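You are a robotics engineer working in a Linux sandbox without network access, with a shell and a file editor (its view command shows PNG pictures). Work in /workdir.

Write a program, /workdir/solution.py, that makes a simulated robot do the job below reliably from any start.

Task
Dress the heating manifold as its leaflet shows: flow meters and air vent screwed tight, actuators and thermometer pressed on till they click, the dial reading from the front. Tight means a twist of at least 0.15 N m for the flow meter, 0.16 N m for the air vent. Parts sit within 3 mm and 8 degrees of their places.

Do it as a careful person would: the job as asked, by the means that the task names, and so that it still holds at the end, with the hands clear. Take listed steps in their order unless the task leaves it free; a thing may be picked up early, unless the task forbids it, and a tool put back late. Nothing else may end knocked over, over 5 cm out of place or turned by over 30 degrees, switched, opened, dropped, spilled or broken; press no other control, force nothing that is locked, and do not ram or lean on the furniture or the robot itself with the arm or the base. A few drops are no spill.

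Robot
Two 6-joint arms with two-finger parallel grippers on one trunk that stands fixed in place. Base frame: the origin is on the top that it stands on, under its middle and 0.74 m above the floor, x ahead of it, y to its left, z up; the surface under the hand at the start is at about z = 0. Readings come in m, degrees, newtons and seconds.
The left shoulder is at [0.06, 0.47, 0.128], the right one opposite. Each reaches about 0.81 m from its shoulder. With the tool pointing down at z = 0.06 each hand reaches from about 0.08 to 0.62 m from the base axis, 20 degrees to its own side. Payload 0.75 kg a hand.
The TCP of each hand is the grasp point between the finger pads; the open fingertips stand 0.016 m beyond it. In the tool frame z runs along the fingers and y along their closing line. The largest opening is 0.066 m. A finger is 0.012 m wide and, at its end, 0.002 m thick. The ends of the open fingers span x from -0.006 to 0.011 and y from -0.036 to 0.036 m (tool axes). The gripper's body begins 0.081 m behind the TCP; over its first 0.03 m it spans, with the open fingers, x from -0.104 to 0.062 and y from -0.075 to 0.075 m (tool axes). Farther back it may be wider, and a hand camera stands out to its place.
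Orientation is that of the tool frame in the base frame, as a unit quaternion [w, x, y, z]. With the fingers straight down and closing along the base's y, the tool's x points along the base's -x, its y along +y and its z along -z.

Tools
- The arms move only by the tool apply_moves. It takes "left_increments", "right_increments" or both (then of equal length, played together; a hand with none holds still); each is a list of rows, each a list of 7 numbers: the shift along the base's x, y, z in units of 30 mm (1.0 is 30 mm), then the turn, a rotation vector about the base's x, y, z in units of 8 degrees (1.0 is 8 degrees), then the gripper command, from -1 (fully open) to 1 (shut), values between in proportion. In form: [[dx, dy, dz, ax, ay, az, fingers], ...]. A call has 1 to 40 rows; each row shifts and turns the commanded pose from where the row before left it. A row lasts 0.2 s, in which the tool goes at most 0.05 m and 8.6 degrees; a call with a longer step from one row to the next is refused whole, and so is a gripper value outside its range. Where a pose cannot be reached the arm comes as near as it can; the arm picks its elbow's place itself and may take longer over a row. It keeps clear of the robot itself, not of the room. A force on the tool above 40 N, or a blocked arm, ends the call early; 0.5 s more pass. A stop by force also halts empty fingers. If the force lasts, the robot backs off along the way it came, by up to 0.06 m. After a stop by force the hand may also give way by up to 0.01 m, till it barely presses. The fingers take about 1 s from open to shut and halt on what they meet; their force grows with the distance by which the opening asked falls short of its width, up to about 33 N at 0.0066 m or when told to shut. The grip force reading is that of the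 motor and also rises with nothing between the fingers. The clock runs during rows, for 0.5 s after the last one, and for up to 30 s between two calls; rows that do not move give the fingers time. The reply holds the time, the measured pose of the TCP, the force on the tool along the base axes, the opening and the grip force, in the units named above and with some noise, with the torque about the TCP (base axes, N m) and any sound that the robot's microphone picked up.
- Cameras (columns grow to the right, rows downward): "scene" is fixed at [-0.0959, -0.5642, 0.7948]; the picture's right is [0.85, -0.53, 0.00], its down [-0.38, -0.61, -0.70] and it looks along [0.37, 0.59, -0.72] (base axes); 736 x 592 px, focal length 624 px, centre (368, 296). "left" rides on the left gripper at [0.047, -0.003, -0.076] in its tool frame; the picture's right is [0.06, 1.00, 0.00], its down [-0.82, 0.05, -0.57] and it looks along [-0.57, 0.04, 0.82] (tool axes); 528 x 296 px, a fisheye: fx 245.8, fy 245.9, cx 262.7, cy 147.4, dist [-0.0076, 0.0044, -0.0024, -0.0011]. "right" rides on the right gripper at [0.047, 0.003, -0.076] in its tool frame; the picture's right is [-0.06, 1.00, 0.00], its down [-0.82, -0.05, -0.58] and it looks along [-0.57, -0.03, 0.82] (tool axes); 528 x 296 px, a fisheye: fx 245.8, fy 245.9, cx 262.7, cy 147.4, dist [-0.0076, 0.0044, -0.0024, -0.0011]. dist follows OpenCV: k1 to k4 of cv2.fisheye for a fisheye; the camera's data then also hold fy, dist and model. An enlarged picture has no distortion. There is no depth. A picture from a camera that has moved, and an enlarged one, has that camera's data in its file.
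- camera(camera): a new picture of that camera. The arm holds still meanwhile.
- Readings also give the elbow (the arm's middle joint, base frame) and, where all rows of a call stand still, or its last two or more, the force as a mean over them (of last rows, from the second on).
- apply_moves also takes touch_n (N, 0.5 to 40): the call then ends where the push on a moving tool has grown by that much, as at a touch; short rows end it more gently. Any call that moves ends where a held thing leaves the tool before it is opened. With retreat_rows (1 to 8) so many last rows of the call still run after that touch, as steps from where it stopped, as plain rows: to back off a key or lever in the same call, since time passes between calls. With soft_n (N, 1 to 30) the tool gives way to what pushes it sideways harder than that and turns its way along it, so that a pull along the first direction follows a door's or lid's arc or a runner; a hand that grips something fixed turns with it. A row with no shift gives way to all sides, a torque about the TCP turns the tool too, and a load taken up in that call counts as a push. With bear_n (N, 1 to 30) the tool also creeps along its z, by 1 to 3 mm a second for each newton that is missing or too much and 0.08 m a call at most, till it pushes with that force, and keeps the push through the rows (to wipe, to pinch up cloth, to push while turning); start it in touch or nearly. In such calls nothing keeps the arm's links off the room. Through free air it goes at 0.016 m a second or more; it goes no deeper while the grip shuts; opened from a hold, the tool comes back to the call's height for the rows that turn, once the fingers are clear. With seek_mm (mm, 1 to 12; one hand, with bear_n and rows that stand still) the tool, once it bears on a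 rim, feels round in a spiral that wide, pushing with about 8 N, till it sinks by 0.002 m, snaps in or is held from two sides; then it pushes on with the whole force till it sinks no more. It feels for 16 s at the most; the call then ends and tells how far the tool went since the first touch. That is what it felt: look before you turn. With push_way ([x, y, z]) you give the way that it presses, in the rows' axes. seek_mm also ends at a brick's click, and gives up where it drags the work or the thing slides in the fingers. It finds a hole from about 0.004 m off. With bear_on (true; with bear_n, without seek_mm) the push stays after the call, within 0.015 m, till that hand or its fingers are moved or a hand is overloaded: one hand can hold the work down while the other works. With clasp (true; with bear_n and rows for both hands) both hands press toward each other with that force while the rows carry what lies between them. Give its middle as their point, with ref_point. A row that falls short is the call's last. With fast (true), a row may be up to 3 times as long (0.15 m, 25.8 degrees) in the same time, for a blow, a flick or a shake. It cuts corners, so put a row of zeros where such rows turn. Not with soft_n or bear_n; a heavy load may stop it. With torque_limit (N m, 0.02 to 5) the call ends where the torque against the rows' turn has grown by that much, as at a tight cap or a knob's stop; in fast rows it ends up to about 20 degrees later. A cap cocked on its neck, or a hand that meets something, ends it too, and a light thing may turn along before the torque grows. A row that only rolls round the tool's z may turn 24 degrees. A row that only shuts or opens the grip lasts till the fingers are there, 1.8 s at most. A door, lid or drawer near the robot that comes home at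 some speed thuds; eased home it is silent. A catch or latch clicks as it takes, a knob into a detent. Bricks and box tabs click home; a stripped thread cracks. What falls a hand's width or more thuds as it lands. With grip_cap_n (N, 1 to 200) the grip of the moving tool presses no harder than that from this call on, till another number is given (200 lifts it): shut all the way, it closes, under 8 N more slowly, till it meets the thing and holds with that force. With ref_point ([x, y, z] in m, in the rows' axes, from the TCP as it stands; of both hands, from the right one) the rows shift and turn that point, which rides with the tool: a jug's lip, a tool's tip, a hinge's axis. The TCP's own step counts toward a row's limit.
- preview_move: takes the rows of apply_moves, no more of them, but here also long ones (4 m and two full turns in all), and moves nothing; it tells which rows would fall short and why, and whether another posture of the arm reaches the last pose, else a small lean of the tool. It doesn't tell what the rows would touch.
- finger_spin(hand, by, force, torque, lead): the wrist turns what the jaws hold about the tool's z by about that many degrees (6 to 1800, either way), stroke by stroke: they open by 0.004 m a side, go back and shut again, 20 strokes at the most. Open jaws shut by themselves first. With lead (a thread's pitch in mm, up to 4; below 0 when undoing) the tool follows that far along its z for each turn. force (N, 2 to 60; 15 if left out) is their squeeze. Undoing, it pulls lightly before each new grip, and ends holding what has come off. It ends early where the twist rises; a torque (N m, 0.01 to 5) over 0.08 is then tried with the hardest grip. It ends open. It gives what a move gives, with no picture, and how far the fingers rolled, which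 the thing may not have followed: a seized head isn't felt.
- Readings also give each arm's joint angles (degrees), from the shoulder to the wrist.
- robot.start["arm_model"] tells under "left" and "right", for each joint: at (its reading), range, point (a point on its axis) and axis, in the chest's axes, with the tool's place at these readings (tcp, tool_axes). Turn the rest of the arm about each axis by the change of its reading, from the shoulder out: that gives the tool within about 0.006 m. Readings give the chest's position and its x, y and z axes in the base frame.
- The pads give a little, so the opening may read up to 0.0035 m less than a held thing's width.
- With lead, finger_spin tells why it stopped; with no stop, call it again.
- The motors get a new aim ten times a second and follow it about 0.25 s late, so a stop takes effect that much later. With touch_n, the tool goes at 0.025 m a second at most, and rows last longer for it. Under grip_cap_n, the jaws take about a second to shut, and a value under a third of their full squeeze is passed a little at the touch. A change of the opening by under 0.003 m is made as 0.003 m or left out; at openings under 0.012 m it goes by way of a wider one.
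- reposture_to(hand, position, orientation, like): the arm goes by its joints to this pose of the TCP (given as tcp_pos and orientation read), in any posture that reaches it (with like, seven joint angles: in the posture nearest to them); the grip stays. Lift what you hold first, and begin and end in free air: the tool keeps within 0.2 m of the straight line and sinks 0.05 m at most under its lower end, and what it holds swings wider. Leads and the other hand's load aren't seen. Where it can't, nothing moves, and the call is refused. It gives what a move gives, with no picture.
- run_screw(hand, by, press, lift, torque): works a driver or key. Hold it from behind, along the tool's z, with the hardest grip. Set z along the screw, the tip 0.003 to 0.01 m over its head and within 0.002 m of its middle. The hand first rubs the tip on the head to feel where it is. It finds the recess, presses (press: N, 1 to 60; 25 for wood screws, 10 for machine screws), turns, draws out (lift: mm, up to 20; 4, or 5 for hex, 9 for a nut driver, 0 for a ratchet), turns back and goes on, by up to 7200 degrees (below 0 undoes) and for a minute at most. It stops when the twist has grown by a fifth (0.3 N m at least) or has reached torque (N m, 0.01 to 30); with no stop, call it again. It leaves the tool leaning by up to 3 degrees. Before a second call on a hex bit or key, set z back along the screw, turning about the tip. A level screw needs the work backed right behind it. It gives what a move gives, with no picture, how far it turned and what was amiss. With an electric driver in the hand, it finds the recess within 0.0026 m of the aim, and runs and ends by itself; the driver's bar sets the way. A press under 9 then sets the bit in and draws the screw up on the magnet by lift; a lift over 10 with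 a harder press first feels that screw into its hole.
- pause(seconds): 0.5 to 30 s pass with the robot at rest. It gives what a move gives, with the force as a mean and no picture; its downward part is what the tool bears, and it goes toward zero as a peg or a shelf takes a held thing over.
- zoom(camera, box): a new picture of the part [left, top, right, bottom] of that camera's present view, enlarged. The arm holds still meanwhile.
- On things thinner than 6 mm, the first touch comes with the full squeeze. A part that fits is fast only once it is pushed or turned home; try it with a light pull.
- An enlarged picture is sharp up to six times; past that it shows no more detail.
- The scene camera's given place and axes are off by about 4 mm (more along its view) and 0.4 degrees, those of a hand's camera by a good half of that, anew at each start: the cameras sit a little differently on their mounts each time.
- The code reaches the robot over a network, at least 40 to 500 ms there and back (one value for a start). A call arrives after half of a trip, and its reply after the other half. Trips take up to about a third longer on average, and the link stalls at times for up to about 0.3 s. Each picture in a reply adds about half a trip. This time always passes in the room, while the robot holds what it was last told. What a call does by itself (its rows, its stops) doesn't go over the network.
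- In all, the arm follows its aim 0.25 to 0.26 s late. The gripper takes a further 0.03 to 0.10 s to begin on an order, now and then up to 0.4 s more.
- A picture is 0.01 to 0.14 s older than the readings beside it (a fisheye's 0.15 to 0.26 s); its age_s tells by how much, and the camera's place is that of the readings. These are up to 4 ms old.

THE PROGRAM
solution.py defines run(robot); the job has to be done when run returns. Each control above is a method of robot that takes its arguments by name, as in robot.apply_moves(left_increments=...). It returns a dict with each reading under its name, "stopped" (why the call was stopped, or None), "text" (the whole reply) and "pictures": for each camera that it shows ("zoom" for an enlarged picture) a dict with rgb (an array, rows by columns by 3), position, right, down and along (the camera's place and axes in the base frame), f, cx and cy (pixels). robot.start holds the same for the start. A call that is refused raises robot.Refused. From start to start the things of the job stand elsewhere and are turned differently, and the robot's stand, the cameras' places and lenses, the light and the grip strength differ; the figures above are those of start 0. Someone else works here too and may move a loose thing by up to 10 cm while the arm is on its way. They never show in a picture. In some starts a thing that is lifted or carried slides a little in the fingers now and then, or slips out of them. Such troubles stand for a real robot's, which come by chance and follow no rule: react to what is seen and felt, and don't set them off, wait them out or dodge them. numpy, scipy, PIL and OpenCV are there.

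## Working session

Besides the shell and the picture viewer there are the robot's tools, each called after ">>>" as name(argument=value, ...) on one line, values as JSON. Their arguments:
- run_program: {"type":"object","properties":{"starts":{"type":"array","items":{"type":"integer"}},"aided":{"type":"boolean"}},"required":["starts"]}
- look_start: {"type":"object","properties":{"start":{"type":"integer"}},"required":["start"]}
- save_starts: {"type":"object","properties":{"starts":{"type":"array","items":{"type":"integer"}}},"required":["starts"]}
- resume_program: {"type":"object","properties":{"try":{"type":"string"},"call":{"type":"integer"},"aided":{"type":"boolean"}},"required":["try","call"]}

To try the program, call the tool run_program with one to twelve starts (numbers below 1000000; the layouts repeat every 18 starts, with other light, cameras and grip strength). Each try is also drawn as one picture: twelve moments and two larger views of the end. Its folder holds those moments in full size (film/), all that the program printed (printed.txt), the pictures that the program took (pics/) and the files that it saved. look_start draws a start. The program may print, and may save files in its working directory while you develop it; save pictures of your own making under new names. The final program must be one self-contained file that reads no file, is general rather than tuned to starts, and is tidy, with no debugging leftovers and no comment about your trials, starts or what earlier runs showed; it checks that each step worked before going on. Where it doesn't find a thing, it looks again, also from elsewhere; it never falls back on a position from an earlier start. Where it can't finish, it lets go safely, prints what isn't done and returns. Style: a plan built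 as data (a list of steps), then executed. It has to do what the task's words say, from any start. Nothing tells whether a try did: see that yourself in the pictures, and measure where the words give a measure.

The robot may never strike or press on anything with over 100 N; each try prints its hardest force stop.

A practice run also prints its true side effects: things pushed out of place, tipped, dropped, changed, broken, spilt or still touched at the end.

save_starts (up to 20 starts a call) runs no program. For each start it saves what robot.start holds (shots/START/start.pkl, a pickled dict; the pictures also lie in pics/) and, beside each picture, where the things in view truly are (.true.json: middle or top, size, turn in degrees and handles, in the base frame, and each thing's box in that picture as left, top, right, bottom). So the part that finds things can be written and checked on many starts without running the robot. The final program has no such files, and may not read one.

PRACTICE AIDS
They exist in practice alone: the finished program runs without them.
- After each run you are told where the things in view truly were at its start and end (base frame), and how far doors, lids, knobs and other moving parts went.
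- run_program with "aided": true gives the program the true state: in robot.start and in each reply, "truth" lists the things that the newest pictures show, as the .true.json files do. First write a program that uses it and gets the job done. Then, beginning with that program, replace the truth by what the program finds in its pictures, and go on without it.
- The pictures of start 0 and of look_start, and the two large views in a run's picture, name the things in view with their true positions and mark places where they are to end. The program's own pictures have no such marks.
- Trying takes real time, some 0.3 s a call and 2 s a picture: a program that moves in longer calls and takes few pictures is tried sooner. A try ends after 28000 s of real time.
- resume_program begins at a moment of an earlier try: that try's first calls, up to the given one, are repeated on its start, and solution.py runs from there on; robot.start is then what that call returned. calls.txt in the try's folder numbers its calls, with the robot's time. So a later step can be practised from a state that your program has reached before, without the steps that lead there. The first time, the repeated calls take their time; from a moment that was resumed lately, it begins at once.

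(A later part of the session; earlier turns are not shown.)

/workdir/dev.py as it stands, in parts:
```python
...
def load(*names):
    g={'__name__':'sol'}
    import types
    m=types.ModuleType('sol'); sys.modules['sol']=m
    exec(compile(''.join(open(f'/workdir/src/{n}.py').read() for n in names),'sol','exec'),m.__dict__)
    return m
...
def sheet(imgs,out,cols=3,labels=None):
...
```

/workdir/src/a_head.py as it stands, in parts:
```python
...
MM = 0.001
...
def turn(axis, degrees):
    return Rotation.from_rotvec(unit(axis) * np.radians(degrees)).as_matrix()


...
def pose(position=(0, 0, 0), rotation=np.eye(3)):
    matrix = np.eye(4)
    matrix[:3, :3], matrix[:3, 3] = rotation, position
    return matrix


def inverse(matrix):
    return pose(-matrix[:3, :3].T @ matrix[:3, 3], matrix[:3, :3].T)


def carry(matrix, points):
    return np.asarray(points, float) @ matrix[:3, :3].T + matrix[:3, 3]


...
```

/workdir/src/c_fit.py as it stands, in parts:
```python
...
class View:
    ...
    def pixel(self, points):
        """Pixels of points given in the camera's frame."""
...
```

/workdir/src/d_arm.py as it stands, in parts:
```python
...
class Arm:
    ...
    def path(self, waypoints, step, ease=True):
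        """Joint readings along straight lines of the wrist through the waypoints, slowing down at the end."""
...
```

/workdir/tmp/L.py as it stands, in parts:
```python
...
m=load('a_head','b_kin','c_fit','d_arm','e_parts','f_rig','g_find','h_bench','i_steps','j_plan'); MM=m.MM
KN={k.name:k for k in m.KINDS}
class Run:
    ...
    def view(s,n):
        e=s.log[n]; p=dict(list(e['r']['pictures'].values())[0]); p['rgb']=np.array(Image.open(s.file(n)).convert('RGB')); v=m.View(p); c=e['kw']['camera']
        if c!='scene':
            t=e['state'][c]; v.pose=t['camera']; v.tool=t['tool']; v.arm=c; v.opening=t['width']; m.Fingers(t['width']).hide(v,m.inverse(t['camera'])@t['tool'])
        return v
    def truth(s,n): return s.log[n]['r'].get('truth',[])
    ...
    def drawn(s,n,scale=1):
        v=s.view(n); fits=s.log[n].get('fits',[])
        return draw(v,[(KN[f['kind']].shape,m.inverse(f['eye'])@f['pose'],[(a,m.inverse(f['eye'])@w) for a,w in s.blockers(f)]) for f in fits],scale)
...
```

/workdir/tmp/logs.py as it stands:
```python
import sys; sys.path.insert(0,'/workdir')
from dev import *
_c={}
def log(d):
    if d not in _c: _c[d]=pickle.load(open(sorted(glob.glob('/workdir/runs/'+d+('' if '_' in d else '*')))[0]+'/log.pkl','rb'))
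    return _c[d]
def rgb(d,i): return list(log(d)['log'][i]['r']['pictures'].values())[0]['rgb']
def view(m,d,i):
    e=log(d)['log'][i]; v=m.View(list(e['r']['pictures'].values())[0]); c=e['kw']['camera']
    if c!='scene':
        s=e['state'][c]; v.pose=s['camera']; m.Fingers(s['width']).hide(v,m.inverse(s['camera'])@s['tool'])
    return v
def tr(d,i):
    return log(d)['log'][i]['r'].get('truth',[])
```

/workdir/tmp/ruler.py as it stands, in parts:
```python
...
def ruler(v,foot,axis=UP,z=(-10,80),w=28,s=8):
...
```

View /workdir/tmp/o.png

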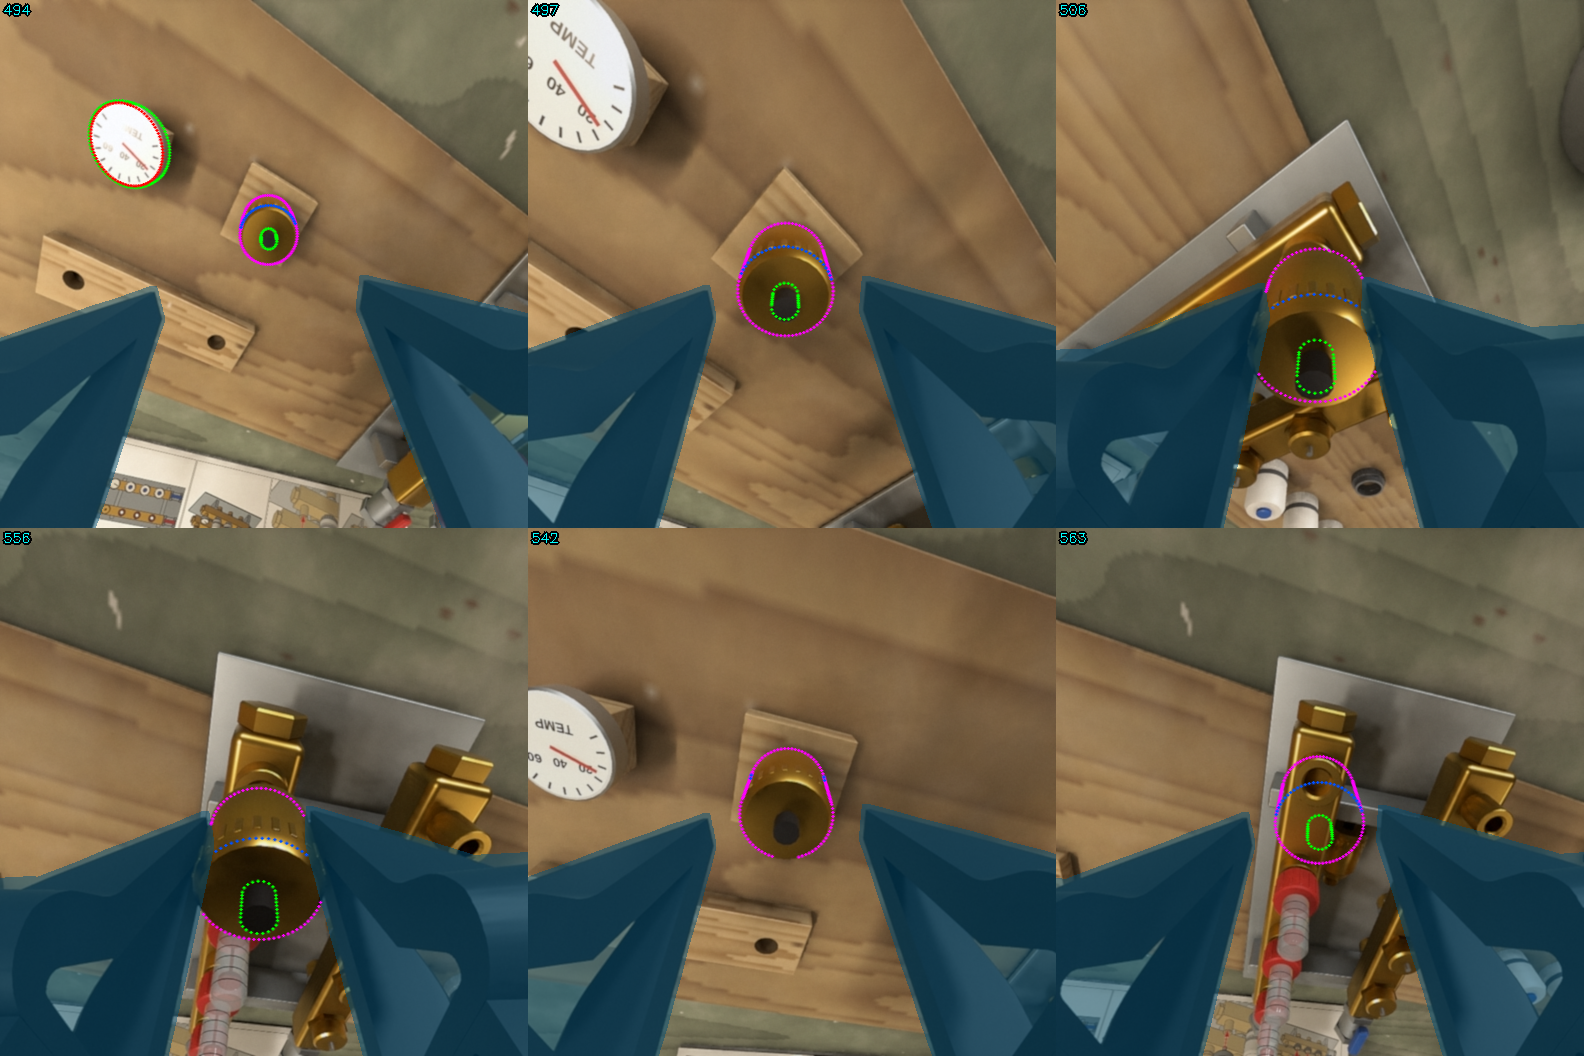

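```bash
cd /workdir; awk '$1>=1042 && $1<=1125' runs/026_start11/trace.txt | grep -v "^      *<" | cut -c1-200 | head -50; cat tmp/ruler.py; ls runs | head -30 | tr '\n' ' '
```

```text
1042   2438   learn -> sup 0.89 n 438 err [ 6.2 -2.   0. ] -0.4
1042   2438   fit <actuator [265.6  67.7 127.5] tilt 0 sup 0.95 ev 448 err [ 5.6 -1.3 -0.5] truetilt 0> moved [-0.5  0.3 -1.6]
1042   2438   see_mounted -> actuator 3 z -0.6 above seat, spin 179.8
1042   2438 ===== done real 69 s cpu 4 s
1042   2438 ===== press home the actuator 3
1042   2438 ===== done real 0 s cpu 0 s
1042   2438 ===== set in the thermometer
1042   2438   survey 
1042   2438   park 
1046   2447   observe -> 
1046   2447   plan_move -> right lean 8 to ([203.4  63.3  93. ]/0, 0.019, thermometer)
1046   2447   take (right, <dial thermometer [ 268.6 -346.3   38.6] tilt 2 sup 0.76 ev 141 err [ 3.  -1.1 -2.6] truetilt 0 dyaw -5.1>, [-4.2  2.4 37.1]/172)
1049   2456     fit <dial thermometer [ 268.1 -346.1   39.4] tilt 3 sup 0.67 ev 95 err [ 2.7 -0.9 -1.9] truetilt 0 dyaw -5.4> moved [-0.5  0.2  0.7]
1052   2462     shut_on -> 39.1 [ 269.8 -343.5   47.2]/174
1053   2464   put 
1054   2470     aim 
1055   2470       fit <dial thermometer [203.9  62.2 157.4] tilt 4 sup 0.52 ev 7 err [ 6.7 -0.8  0.2] truetilt 3 dyaw -2.5> moved [-0.8  0.1  2.2]
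1055   2470       see_load -> held [-2.2  0.4 33.5] axis [ 11.3  -1.3 -56.2]
1055   2470       learn -> sup 0.87 n 204 err [ 6.5 -2.   0. ] -0.3
1057   2472       fit <dial thermometer [204.3  61.9 154.5] tilt 1 sup 0.56 ev 24 err [ 6.2 -0.9  0.3] truetilt 6 dyaw -1.6> moved [-0.  -0.  -0.1]
1057   2472       see_load -> held [-2.   0.5 33.7] axis [ 10.8  -1.8 -56.2]
1057   2472       learn -> sup 0.87 n 204 err [ 6.4 -2.2  0. ] -0.3
1063   2482     lower -> False off [ 0.8 -0.8  5.1] F [ 3.7  9.8 18.2]
1064   2485     aim 
1065   2485       fit <dial thermometer [205.2  62.5 155.2] tilt 1 sup 0.53 ev 10 err [ 6.3 -1.4  0.9] truetilt 5 dyaw -0.6> moved [-0.1 -0.1  0.3]
1065   2485       see_load -> held [-1.9  0.4 33.4] axis [ 10.8  -1.8 -56.2]
1065   2485       learn -> sup 0.85 n 218 err [ 6.2 -2.5  0. ] -0.3
1072   2496     lower -> False off [ 1.  -1.   5.9] F [ 4.  10.  18.7]
1073   2499     aim 
1074   2499       fit <dial thermometer [203.9  62.4 154. ] tilt 1 sup 0.51 ev 4 err [ 6.  -0.5  0.8] truetilt 5 dyaw -1.6> moved [ 0.1  0.1 -0.2]
1074   2499       see_load -> held [-2.1  0.8 33.6] axis [ 11.1  -2.2 -56.2]
1074   2499       learn -> sup 0.84 n 220 err [ 6.1 -2.5  0. ] -0.3
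1081   2510     lower -> False off [ 2.2 -0.6  5.5] F [-2.6 -8.4 10.1]
1082   2512     aim 
1083   2512       fit <dial thermometer [204.   63.  154.5] tilt 0 sup 0.00 ev 0 err [ 6.  -1.   0.2] truetilt 5 dyaw -0.9> moved [ 0.  0. -0.]
1083   2512       SETBACK in see_load the dial thermometer doesn't show between the fingers
1083   2512   recover 
1088   2526     lower -> True off [-1.  -0.5  0.3] F [-0.3  1.4 10.7]
1090   2531   survey 
1093   2535   observe -> 
1093   2535   plan_move -> right lean 8 to ([203.3  62.7  93. ]/0, 0.019, thermometer)
1093   2535   take (right, <dial thermometer [ 267.7 -346.7   39. ] tilt 2 sup 0.78 ev 149 err [ 3.  -0.5 -2.2] truetilt 0 dyaw -5.2>, [-4.2  2.4 37.1]/172)
1096   2544     fit <dial thermometer [ 267.1 -346.5   39.3] tilt 3 sup 0.71 ev 116 err [ 2.7 -0.3 -2. ] truetilt 0 dyaw -5.2> moved [-0.5  0.2  0.2]
1099   2549     shut_on -> 39.1 [ 269.5 -343.2   47.3]/174
1100   2552   put 
1101   2558     aim 
1102   2558       fit <dial thermometer [203.2  62.2 158.5] tilt 3 sup 0.53 ev 10 err [ 5.9 -0.8  0.2] truetilt 3 dyaw -2.2> moved [-0.7 -0.2  1.6]
1102   2558       see_load -> held [-1.3  0.2 34.4] axis [ 10.9  -1.1 -56.2]
1102   2558       learn -> sup 0.86 n 208 err [ 6.2 -2.6  0. ] -0.3
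1104   2560       fit <dial thermometer [204.2  62.7 154.5] tilt 0 sup 0.00 ev 0 err [ 6.2 -1.3  0.3] truetilt 6 dyaw -2.4> moved [ 0.  0. -0.]
# render a picture rectified onto the vertical plane through a part's axis, with a mm grid
import sys; sys.path.insert(0,'/workdir')
from dev import *
S=load('a_head','b_kin','c_fit','d_arm','e_parts','f_rig'); globals().update({k:v for k,v in S.__dict__.items() if not k.startswith('__')})
def ruler(v,foot,axis=UP,z=(-10,80),w=28,s=8):
    side=unit(np.cross(axis,v.pose[:3,3]-foot)); X,Z=np.meshgrid(np.arange(-w,w,1/s),np.arange(z[1],z[0],-1/s))
    P=foot+(X[...,None]*side+Z[...,None]*axis)*MM
    im=cv2.remap(v.rgb,v.pixel(carry(inverse(v.pose),P)).astype(np.float32),None,cv2.INTER_CUBIC)
    for k in range(z[0],z[1],5):
        y=int((z[1]-k)*s); cv2.line(im,(0,y),(25 if k%10 else 45,y),(0,255,255)); 
        if k%10==0: cv2.putText(im,str(k),(0,y-2),0,.45,(0,255,0)); im[y%len(im),::6]=(0,255,255)
    for k in range(-25,26,5): im[::6 if k%10==0 else 16,int((w+k)*s)]=(0,255,255)
    return im
if __name__=='__main__':
    L=pickle.load(open('runs/010_start12/log.pkl','rb')); ims=[]
    for e in L['log'][-3:-1]:
        v=View(e['r']['pictures']['zoom']); v.pose=e['state']['left']['camera']; T=e['state']['right']['tool']
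        ims.append(ruler(v,np.array([0.302,-0.150,0.209-0.0345])))
    ims.append(ruler(View(L['log'][-3]['r']['pictures']['zoom']).__class__(L['log'][-3]['r']['pictures']['zoom']),np.array([0.395,-0.35,0.014])))
    v=View(L['log'][-3]['r']['pictures']['zoom']); v.pose=L['log'][-3]['state']['left']['camera']; ims[-1]=ruler(v,np.array([0.395,-0.29,0.014]))
    sheet(ims,'tmp/a.png',3)
002_start11 003_start11 004_start0 005_start8 006_start8 007_start12 007_start3 007_start6 008_start11 008_start8 009_start12 009_start9 010_start12 011_start12 012_start12 013_start12 014_start12 015_start0 016_start5 017_start5 018_start12 019_start12 020_start8 021_start8 022_start8 023_start8 024_start12 025_start0 025_start1 025_start13 
```

```bash
cd /workdir; awk '$1>=912 && $1<=934 || $1>=977 && $1<=1021' runs/026_start11/trace.txt | grep -v "^      *<" | cut -c1-170 | tail -62
```

```text
 925   2230       learn -> sup 0.93 n 347 err [ 5.8 -1.8  0. ] -0.3
 927   2232       fit <adapter ring [386.1  75.2 124.6] tilt 0 sup 0.68 ev 93 err [ 6.1 -1.8  0.1] truetilt 0> moved [ 0.  -0.1  0. ]
 927   2232       see_load -> held [ 2.6 -0.  17.6] axis [  6.   -0.1 -57. ]
 927   2232       learn -> sup 0.92 n 323 err [ 5.8 -1.9  0. ] -0.3
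 930   2238     lower -> True off [-0.5  0.6  0.2] F [ 9.  -9.1 15.3]
 934   2243   learn -> sup 0.91 n 397 err [ 5.9 -2.   0. ] -0.3
 934   2243   fit <adapter ring [385.7  75.5 100. ] tilt 1 sup 0.82 ev 163 err [ 5.7 -2.6 -0.5] truetilt 0> moved [-0.3  0.4  0. ]
 934   2243   see_mounted -> adapter ring 1 z 0.0 above seat, spin 165.4
 934   2243 ===== done real 55 s cpu 7 s
 934   2243 ===== set in the adapter ring 2
 934   2243   survey 
 977   2320   learn -> sup 0.85 n 523 err [ 5.9 -1.7  0. ] -0.3
 977   2320   fit <adapter ring [266.5  67.6 100. ] tilt 1 sup 0.86 ev 184 err [ 6.5 -0.4 -0.5] truetilt 0> moved [ 0.3 -0.4  0. ]
 977   2320   see_mounted -> adapter ring 3 z 0.0 above seat, spin -149.7
 977   2320 ===== done real 64 s cpu 5 s
 977   2320 ===== set in the actuator 1
 977   2320   survey 
 980   2325   observe -> 
 980   2325   plan_move -> left lean 0 to ([385.9  75.4 102. ]/0, 0.005, actuator 1)
 980   2325   take (left, <actuator [387.2 180.7  36.3] tilt 0 sup 0.86 ev 354 err [ 7.2 -1.3  0.3] truetilt 0>, [ 2.5 -2.5 36. ]/180)
 983   2335     fit <actuator [387.  180.8  35.4] tilt 1 sup 0.96 ev 455 err [ 7.  -1.2 -0.6] truetilt 0> moved [-0.2  0.  -0.9]
 986   2341     shut_on -> 40.8 [389.5 177.7  44.5]/179
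 987   2343   put 
 988   2346     aim 
 989   2346       fit <actuator [385.2  74.5 155.6] tilt 1 sup 0.89 ev 273 err [ 6.2 -1.5 -1.4] truetilt 1> moved [-0.2 -0.5 -0.5]
 989   2346       see_load -> held [ 3.7 -0.  36.6] axis [  0.   -0.  -57.3]
 989   2346       learn -> sup 0.86 n 296 err [ 6.3 -1.9  0. ] -0.4
 991   2348       fit <actuator [386.   74.5 147.6] tilt 0 sup 0.86 ev 252 err [ 6.  -2.5 -1.4] truetilt 1> moved [ 0. -0.  0.]
 991   2348       see_load -> held [ 3.7  0.  36.6] axis [  0.   -0.1 -57.3]
 991   2348       learn -> sup 0.86 n 297 err [ 6.4 -2.   0. ] -0.4
 993   2352     lower -> True off [-0.5  0.6 -1.6] F [ 2.2 -3.   8.7]
 993   2352   push_home 
 994   2354     !! apply_moves None heard: snap
 998   2358   learn -> sup 0.85 n 376 err [ 6.5 -2.1  0. ] -0.4
 998   2358   fit <actuator [386.2  74.9 127.6] tilt 1 sup 0.94 ev 433 err [ 6.2 -2.1 -0.4] truetilt 0> moved [-0.3  0.3 -1.7]
 998   2358   see_mounted -> actuator 1 z -0.7 above seat, spin 165.1
 998   2358 ===== done real 63 s cpu 8 s
 998   2358 ===== press home the actuator 1
 998   2358 ===== done real 0 s cpu 0 s
 998   2358 ===== set in the actuator 2
 998   2358   survey 
1001   2364   observe -> 
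1001   2364   plan_move -> left lean 0 to ([326.7  71.1 102. ]/0, 0.005, actuator 2)
1001   2364   take (left, <actuator [390.3 255.4  36.7] tilt 0 sup 0.87 ev 369 err [ 8.3 -1.6  0.7] truetilt 0>, [ 2.5 -2.5 36. ]/180)
1004   2373     fit <actuator [390.3 255.6  35.4] tilt 1 sup 0.96 ev 455 err [ 8.3 -1.4 -0.6] truetilt 0> moved [-0.   0.2 -1.2]
1007   2379     shut_on -> 40.8 [392.9 252.6  44.2]/179
1008   2381   put 
1009   2385     aim 
1010   2385       fit <actuator [324.8  71.6 145.6] tilt 0 sup 0.88 ev 272 err [ 5.8 -1.4 -1.4] truetilt 1> moved [-0.6  0.1 -0.3]
1010   2385       see_load -> held [ 4.5  0.  36. ] axis [  0.2   0.  -57.3]
1010   2385       learn -> sup 0.85 n 292 err [ 6.4 -2.   0. ] -0.4
1016   2394     lower -> True off [ 0.1  0.2 -1.3] F [ 7.6 -8.3 12.3]
1016   2394   push_home 
1017   2396     !! apply_moves None heard: snap
1021   2400   learn -> sup 0.86 n 363 err [ 6.6 -2.   0. ] -0.4
1021   2400   fit <actuator [325.9  71.2 127.4] tilt 0 sup 0.96 ev 458 err [ 5.9 -1.8 -0.6] truetilt 0> moved [-0.5  0.1 -1.9]
1021   2400   see_mounted -> actuator 2 z -0.9 above seat, spin -164.7
1021   2400 ===== done real 76 s cpu 6 s
1021   2400 ===== press home the actuator 2
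1021   2400 ===== done real 0 s cpu 0 s
1021   2400 ===== set in the actuator 3
1021   2400   survey 
```

```bash
cd /workdir/tmp; python3 - <<'E'
from L import *
from ruler import ruler
import logs
R=Run('026')
ims=[R.drawn(n) for n in (1049,1055,1065)]
# side views in older runs
for d in ('009_start12','009_start9'):
    L=logs.log(d)['log']
    for i,e in enumerate(L):
        if e['call']=='zoom':
            t=[t for t in e['r'].get('truth',[]) if t['name'] in('air vent','dial thermometer') and t['centre'][2]>0.2]
            if t: print(d,i,e['kw'],[(x['name'],x['centre'],x['tilt'],x['size']) for x in t])
sheet(ims,'o.png',3)
E
```

```text
(no output)
```

View /workdir/tmp/o.png

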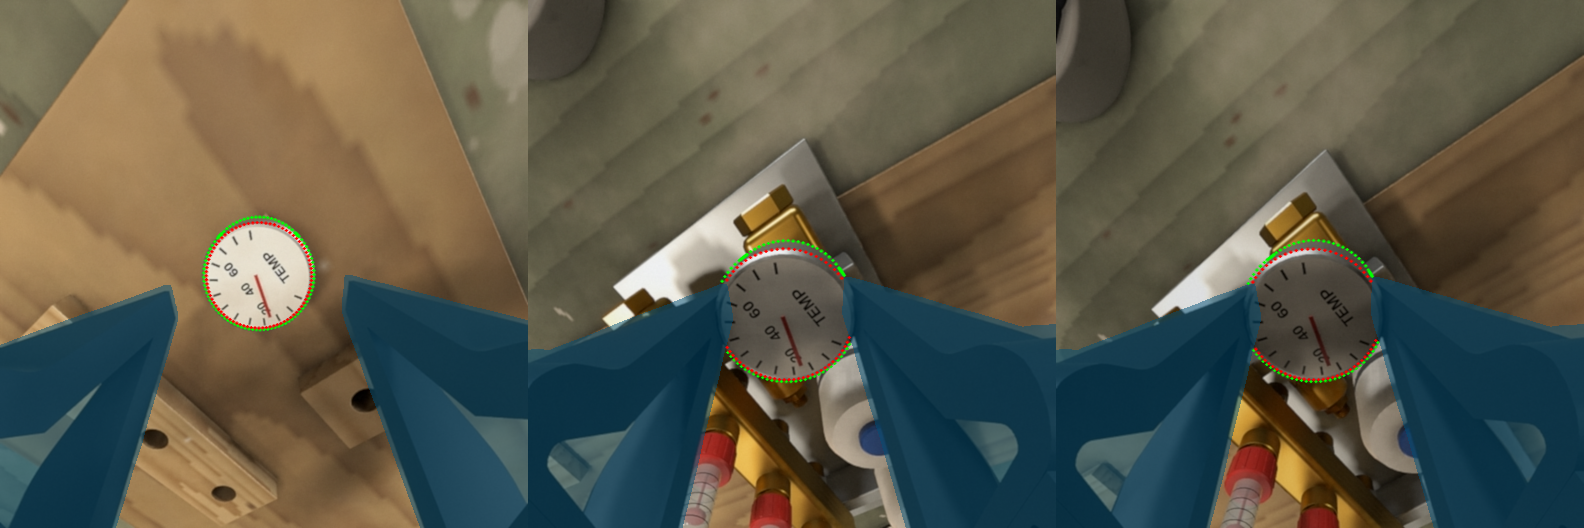

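```bash
cd /workdir/tmp; python3 - <<'E'
import logs,glob,os
for d in sorted(glob.glob('/workdir/runs/0[012]*')):
    if not os.path.exists(d+'/log.pkl') or '025' in d or '026' in d: continue
    try: L=logs.log(os.path.basename(d))['log']
    except Exception as ex: continue
    for i,e in enumerate(L):
        if e.get('call')=='zoom':
            t=[t for t in e['r'].get('truth',[]) if t['name'] in('air vent','dial thermometer') and t['centre'][2]>0.17]
            if t: print(d[-12:],i,e['kw'],[(x['name'],x['centre'],x['tilt']) for x in t])
    logs._c.clear()
E
ls ../src/old; python3 -c "
import json,glob
d=json.load(open('/workdir/shots/11/pics/000_scene.true.json')); d=d['things'] if isinstance(d,dict) else d
for t in d:
    if t['name'] in('air vent','dial thermometer'): print(t)"
```

```text
/011_start12 41 {'camera': 'left', 'box': [201, 69, 311, 179]} [('air vent', [0.331, -0.058, 0.222], 2)]
/011_start12 44 {'camera': 'left', 'box': [198, 74, 308, 184]} [('air vent', [0.328, -0.051, 0.228], 55)]
/011_start12 78 {'camera': 'left', 'box': [202, 68, 312, 178]} [('dial thermometer', [0.331, -0.059, 0.217], 1)]
/011_start12 81 {'camera': 'left', 'box': [199, 72, 309, 182]} [('dial thermometer', [0.329, -0.047, 0.223], 54)]
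arm0.py
old_d_arm.txt
t1.py
t10.py
t11.py
t12.py
t13.py
t14.py
t15.py
t16.py
t2.py
t3.py
t4.py
t5.py
t6.py
t7.py
t8.py
t9.py
t_rig.py
{'name': 'air vent', 'centre': [0.268, -0.255, 0.046], 'size': [0.034, 0.034, 0.064], 'yaw': -92.0, 'tilt': 0, 'foot_top_z': [0.014, 0.078], 'box': [489, 367, 516, 395]}
{'name': 'dial thermometer', 'centre': [0.266, -0.345, 0.03], 'size': [0.041, 0.041, 0.034], 'yaw': -92.0, 'tilt': 0, 'foot_top_z': [0.013, 0.047], 'box': [547, 385, 554, 408]}
```

```bash
cd /workdir/tmp; python3 - <<'E'
from L import *
from ruler import ruler
import logs
ims=[]
for i,k in ((41,m.VENT),(78,m.THERMOMETER)):
    v=logs.view(m,'011_start12',i); t=[t for t in logs.tr('011_start12',i) if t['name']==k.name][0]; print(t, v.pose[:3,3]*1000)
    foot=np.array(t['centre'])-[0,0,k.height/2]
    ims.append(ruler(v,foot,z=(-5,70),w=28,s=7))
ims.append(logs.rgb('011_start12',81))
sheet(ims,'o.png',3)
E
```

```text
{'name': 'air vent', 'centre': [0.331, -0.058, 0.222], 'size': [0.034, 0.034, 0.064], 'yaw': -120.0, 'tilt': 2, 'foot_top_z': [0.19, 0.255]} [329.7 140.8 228.6]
{'name': 'dial thermometer', 'centre': [0.331, -0.059, 0.217], 'size': [0.041, 0.041, 0.034], 'yaw': -122.0, 'tilt': 1, 'foot_top_z': [0.2, 0.235]} [330.8 141.7 228.3]
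```

View /workdir/tmp/o.png

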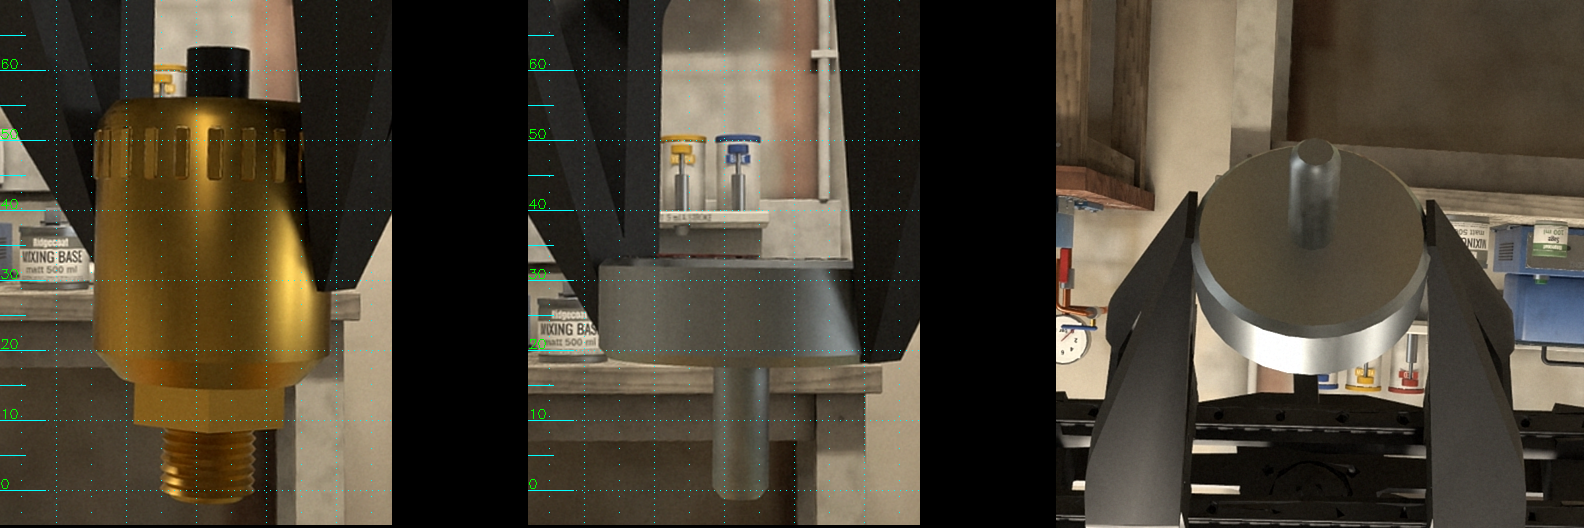

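```bash
cd /workdir/tmp; python3 - <<'E'
from L import *
R=Run('026')
ims=[]
for n in (1046,1049,1055,497,506,556):
    v=R.view(n); f=[f for f in R.log[n]['fits'] if f['kind'] in (('dial thermometer',) if n>1000 else ('air vent',))][0]
    k=KN[f['kind']]; c=m.carry(m.inverse(f['eye'])@f['pose'],[0,0,k.middle]); p=v.pixel(c); r=0.03*v.f/c[2]
    M=np.array([[r/200,0,p[0]-r],[0,r/200,p[1]-r]]); ims.append(cv2.warpAffine(v.rgb,M,(400,400),flags=cv2.INTER_CUBIC|cv2.WARP_INVERSE_MAP))
sheet(ims,'o.png',3)
E
```

```text
(no output)
```

View /workdir/tmp/o.png

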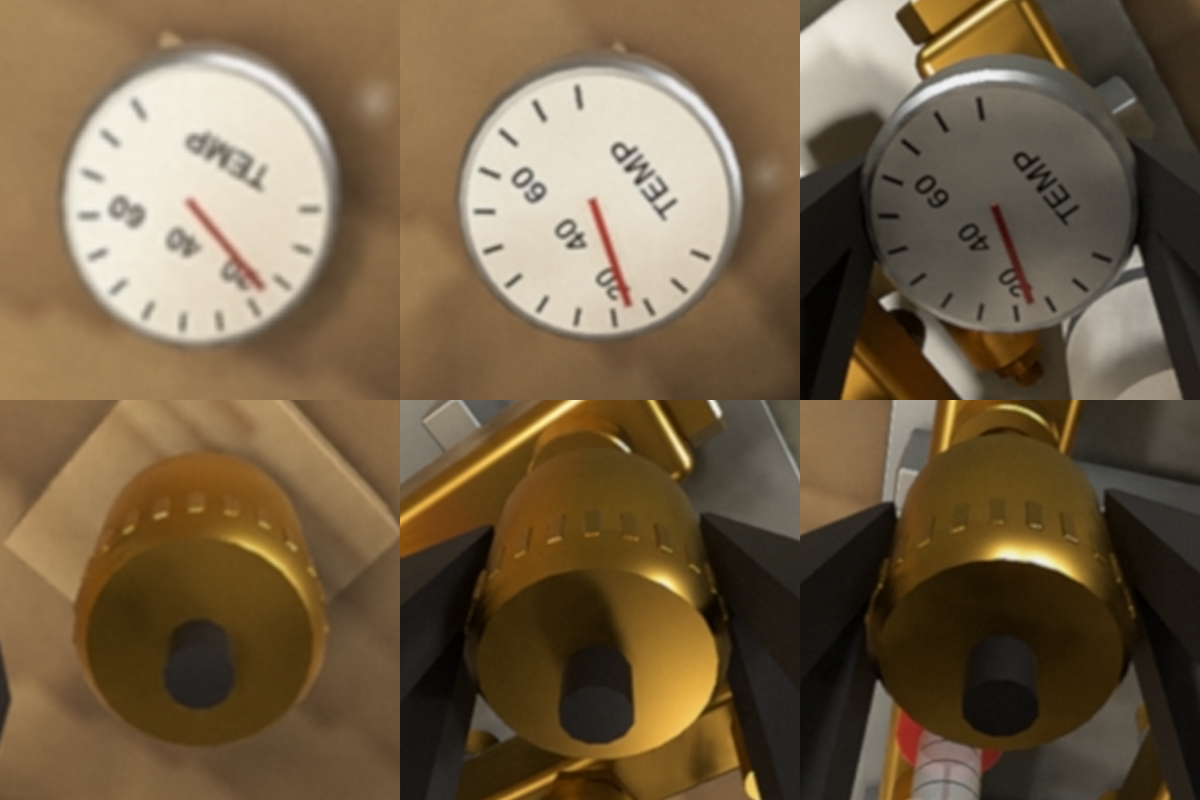

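```bash
cd /workdir/tmp; cat > dial.py <<'E'
from L import *
from scipy.optimize import minimize
from scipy.ndimage import map_coordinates as mc
R=Run('026')
def sample(v,P,ch=None):
    p=v.pixel(m.carry(m.inverse(v.pose),P)); g=v.rgb.astype(float); g=g.mean(2) if ch is None else ch(g)
    return mc(g,[p[...,1],p[...,0]],order=1)
ims=[]
for n in (1049,1096,1046):
    v=R.view(n); f=[f for f in R.log[n]['fits'] if f['kind']=='dial thermometer'][0]; t=[t for t in R.truth(n) if t['name']==f['kind']][0]
    c=m.carry(f['pose'],[0,0,0.0335]); e=v.pose[:3,3]; c=e+(c-e)*(0.0465-e[2])/(c[2]-e[2])
    A=np.radians(np.arange(0,360,0.5)+t['yaw'])[None]; r=np.arange(0,23,0.1)[:,None]*MM
    def polar(c): return sample(v,c+np.stack(np.broadcast_arrays(r*np.cos(A),r*np.sin(A),0),-1))
    def cost(x):
        P=polar(c+[x[0]*MM,x[1]*MM,0])[140:185]; D=np.maximum(np.median(P)-P,0); prof=D.mean(1); return -np.sum(np.diff(prof)**2)
    x=min([minimize(cost,s,method='Nelder-Mead',options=dict(initial_simplex=np.array([s,s+[.4,0],s+[0,.4]]))) for s in np.array([[0,0.],[.5,0],[-.5,0],[0,.5],[0,-.5]])],key=lambda r:r.fun).x
    P=polar(c+[x[0]*MM,x[1]*MM,0]); tick=P[158:172].mean(0); tick=np.median(tick)-tick
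    pk=[i for i in range(720) if tick[i]>30 and tick[i]==max(tick[np.arange(i-10,i+11)%720])]
    an=[np.average(np.arange(i-6,i+7),weights=np.maximum(tick[np.arange(i-6,i+7)%720],0)**2)/2 for i in pk]
    print(n,x,'ticks',np.array(an)); prof=P[:,pk].mean(1); print(' along ticks',[(i/10,int(prof[i])) for i in range(140,215,4)])
    N=P[30:100].mean(0); i=np.argmin(N); print(' needle',np.average(np.arange(i-20,i+21),weights=np.maximum(np.median(N)-N[np.arange(i-20,i+21)%720],0)**2)/2)
    ims.append(np.repeat(P[...,None],3,2).astype(np.uint8))
for n in (497,520,542,550):
    v=R.view(n); f=[f for f in R.log[n]['fits'] if f['kind']=='air vent'][0]
    c=m.carry(f['pose'],[0,0,0.04]); c[2]=0.014+0.056
    A=np.radians(np.arange(0,360,3))[None]
    def edge(x):
        r=(x[2]+np.array([-.3,.3]))[:,None]*MM; P=sample(v,c+[x[0]*MM,x[1]*MM,0]+np.stack(np.broadcast_arrays(r*np.cos(A),r*np.sin(A),0),-1)); return -np.sqrt(np.abs(P[1]-P[0])).mean()
    g=min(([a,b,q] for a in np.arange(-4,4.1,.4) for b in np.arange(-4,4.1,.4) for q in (13.6,14,14.4,14.8)),key=edge)
    print(n,minimize(edge,g,method='Nelder-Mead').x)
sheet(ims[:2],'o.png',2)
E
python3 dial.py
```

```text
1049 [ 0.9 -1.5] ticks [ 55.3  76.4  96.8 116.5 135.5 153.7 162.6 171.6 189.5 207.3]
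 along ticks [(14.0, 172), (14.4, 168), (14.8, 164), (15.2, 158), (15.6, 150), (16.0, 138), (16.4, 127), (16.8, 127), (17.2, 133), (17.6, 134), (18.0, 134), (18.4, 134), (18.8, 131), (19.2, 139), (19.6, 150), (20.0, 144), (20.4, 122), (20.8, 103), (21.2, 95)]
 needle 166.4191073542377
1096 [ 0.8 -1.5] ticks [ 55.   76.1  96.5 116.2 135.2 153.5 162.5 171.5 189.3 207.2]
 along ticks [(14.0, 176), (14.4, 173), (14.8, 168), (15.2, 161), (15.6, 151), (16.0, 138), (16.4, 129), (16.8, 128), (17.2, 134), (17.6, 138), (18.0, 136), (18.4, 138), (18.8, 138), (19.2, 145), (19.6, 155), (20.0, 146), (20.4, 123), (20.8, 106), (21.2, 98)]
 needle 166.1696019160677
1046 [1.1 2.4] ticks [ 43.4  62.2  82.1 103.  124.7 162.5 176.5 184.5 214.9]
 along ticks [(14.0, 196), (14.4, 191), (14.8, 186), (15.2, 183), (15.6, 180), (16.0, 173), (16.4, 166), (16.8, 155), (17.2, 142), (17.6, 133), (18.0, 125), (18.4, 120), (18.8, 118), (19.2, 117), (19.6, 113), (20.0, 109), (20.4, 105), (20.8, 100), (21.2, 97)]
 needle 153.52167705509103
497 [-0.3 -0.3 14.9]
520 [-0.4 -0.3 14.9]
542 [-0.5 -0.  14.9]
550 [-0.  -0.6 14.8]
```

```bash
cd /workdir/tmp; cat > dial.py <<'E'
from L import *
from scipy.optimize import least_squares
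from scipy.ndimage import map_coordinates as mc, label
R=Run('026')
for n in (1049,1096,1046):
    v=R.view(n); f=[f for f in R.log[n]['fits'] if f['kind']=='dial thermometer'][0]; t=[t for t in R.truth(n) if t['name']==f['kind']][0]
    c=m.carry(f['pose'],[0,0,0.0335]); e=v.pose[:3,3]; c=e+(c-e)*(0.0465-e[2])/(c[2]-e[2])
    X,Y=np.meshgrid(np.arange(-23,23,.1),np.arange(-23,23,.1)); P=m.carry(m.pose(c,m.turn(m.UP,t['yaw'])),np.stack([X,Y,0*X],-1)*MM)
    p=v.pixel(m.carry(m.inverse(v.pose),P)); I=np.stack([mc(v.rgb[...,k].astype(float),[p[...,1],p[...,0]],order=1) for k in range(3)],-1); g=I[...,1]
    bg=cv2.morphologyEx(g,cv2.MORPH_CLOSE,np.ones((25,25))); D=(bg-g)/bg; lab,k=label(D>0.2); T=[]
    for i in range(1,k+1):
        w=(lab==i)*D; x,y=(w*X).sum()/w.sum(),(w*Y).sum()/w.sum(); r=np.hypot(X,Y)[lab==i]
        if 15<np.hypot(x,y)<18 and 100<(lab==i).sum()<420 and np.ptp(r)>2: T.append((x,y,np.ptp(r),(lab==i).sum()/100))
    T=np.array(T); s=least_squares(lambda q:np.hypot(*(T[:,:2]-q[:2]).T)-q[2],[0,0,16]); q=s.x
    print(n,'circle',q.round(2).tolist(),'res',np.abs(s.fun).max().round(2),'len',T[:,2].mean().round(2),'area',T[:,3].mean().round(2),'\n  ang',np.sort(np.degrees(np.arctan2(*(T[:,1::-1]-q[1::-1]).T))%360))
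    red=np.clip((I[...,0]-I[...,1])-50,0,None)*(np.hypot(X,Y)<17); xx,yy=X[red>0]-q[0],Y[red>0]-q[1]; rr=np.hypot(xx,yy)
    print('  needle',np.degrees(np.arctan2(yy[rr>5].mean(),xx[rr>5].mean())).round(1),'len',rr.max().round(1),'width',((red>0).sum()/100/rr.max()).round(2))
    A=np.radians(np.arange(0,360,45))
    for a in A[::2]: print('  ',[int(mc(g,[[(q[1]+r*np.sin(a+.2)+23)*10],[(q[0]+r*np.cos(a+.2)+23)*10]],order=1)[0]) for r in np.arange(17.6,21.7,.4)])
E
python3 dial.py
```

```text
1049 circle [-0.39, 0.84, 16.09] res 0.04 len 3.12 area 2.82 
  ang [ 10.4  30.4  50.2  70.3  90.3 110.3 130.3 150.3 170.2 190.2 210.2 330.4 350.3]
  needle 159.9 len 14.5 width 1.56
   [183, 217, 217, 197, 187, 154, 99, 95, 110, 113, 113]
   [213, 211, 187, 144, 111, 95, 93, 99, 101, 101, 101]
   [172, 190, 175, 135, 109, 93, 89, 95, 96, 95, 95]
   [221, 222, 209, 170, 161, 198, 230, 225, 175, 109, 82]
1096 circle [-0.38, 0.81, 16.08] res 0.04 len 3.15 area 2.84 
  ang [ 10.2  30.1  50.2  70.2  90.1 110.1 130.1 150.2 170.2 190.1 210.1 330.1 350.1]
  needle 159.9 len 14.5 width 1.59
   [196, 226, 222, 204, 195, 159, 103, 98, 111, 115, 116]
   [219, 216, 188, 143, 115, 100, 96, 103, 105, 104, 103]
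   [178, 197, 182, 142, 113, 94, 91, 101, 105, 103, 102]
   [225, 224, 209, 174, 166, 207, 235, 225, 166, 100, 82]
1046 circle [-0.12, 0.67, 16.04] res 0.11 len 2.62 area 2.29 
  ang [ 10.3  30.3  50.2  70.1  90.2 110.1 130.1 150.1 170.1 190.  210.2 330.3 350.2]
  needle 159.5 len 12.9 width 0.75
   [208, 220, 223, 215, 191, 156, 120, 112, 114, 120, 120]
   [220, 211, 194, 167, 141, 122, 116, 117, 121, 123, 122]
   [195, 202, 186, 159, 131, 108, 90, 78, 71, 71, 71]
   [232, 227, 214, 196, 200, 218, 233, 214, 175, 138, 117]
```

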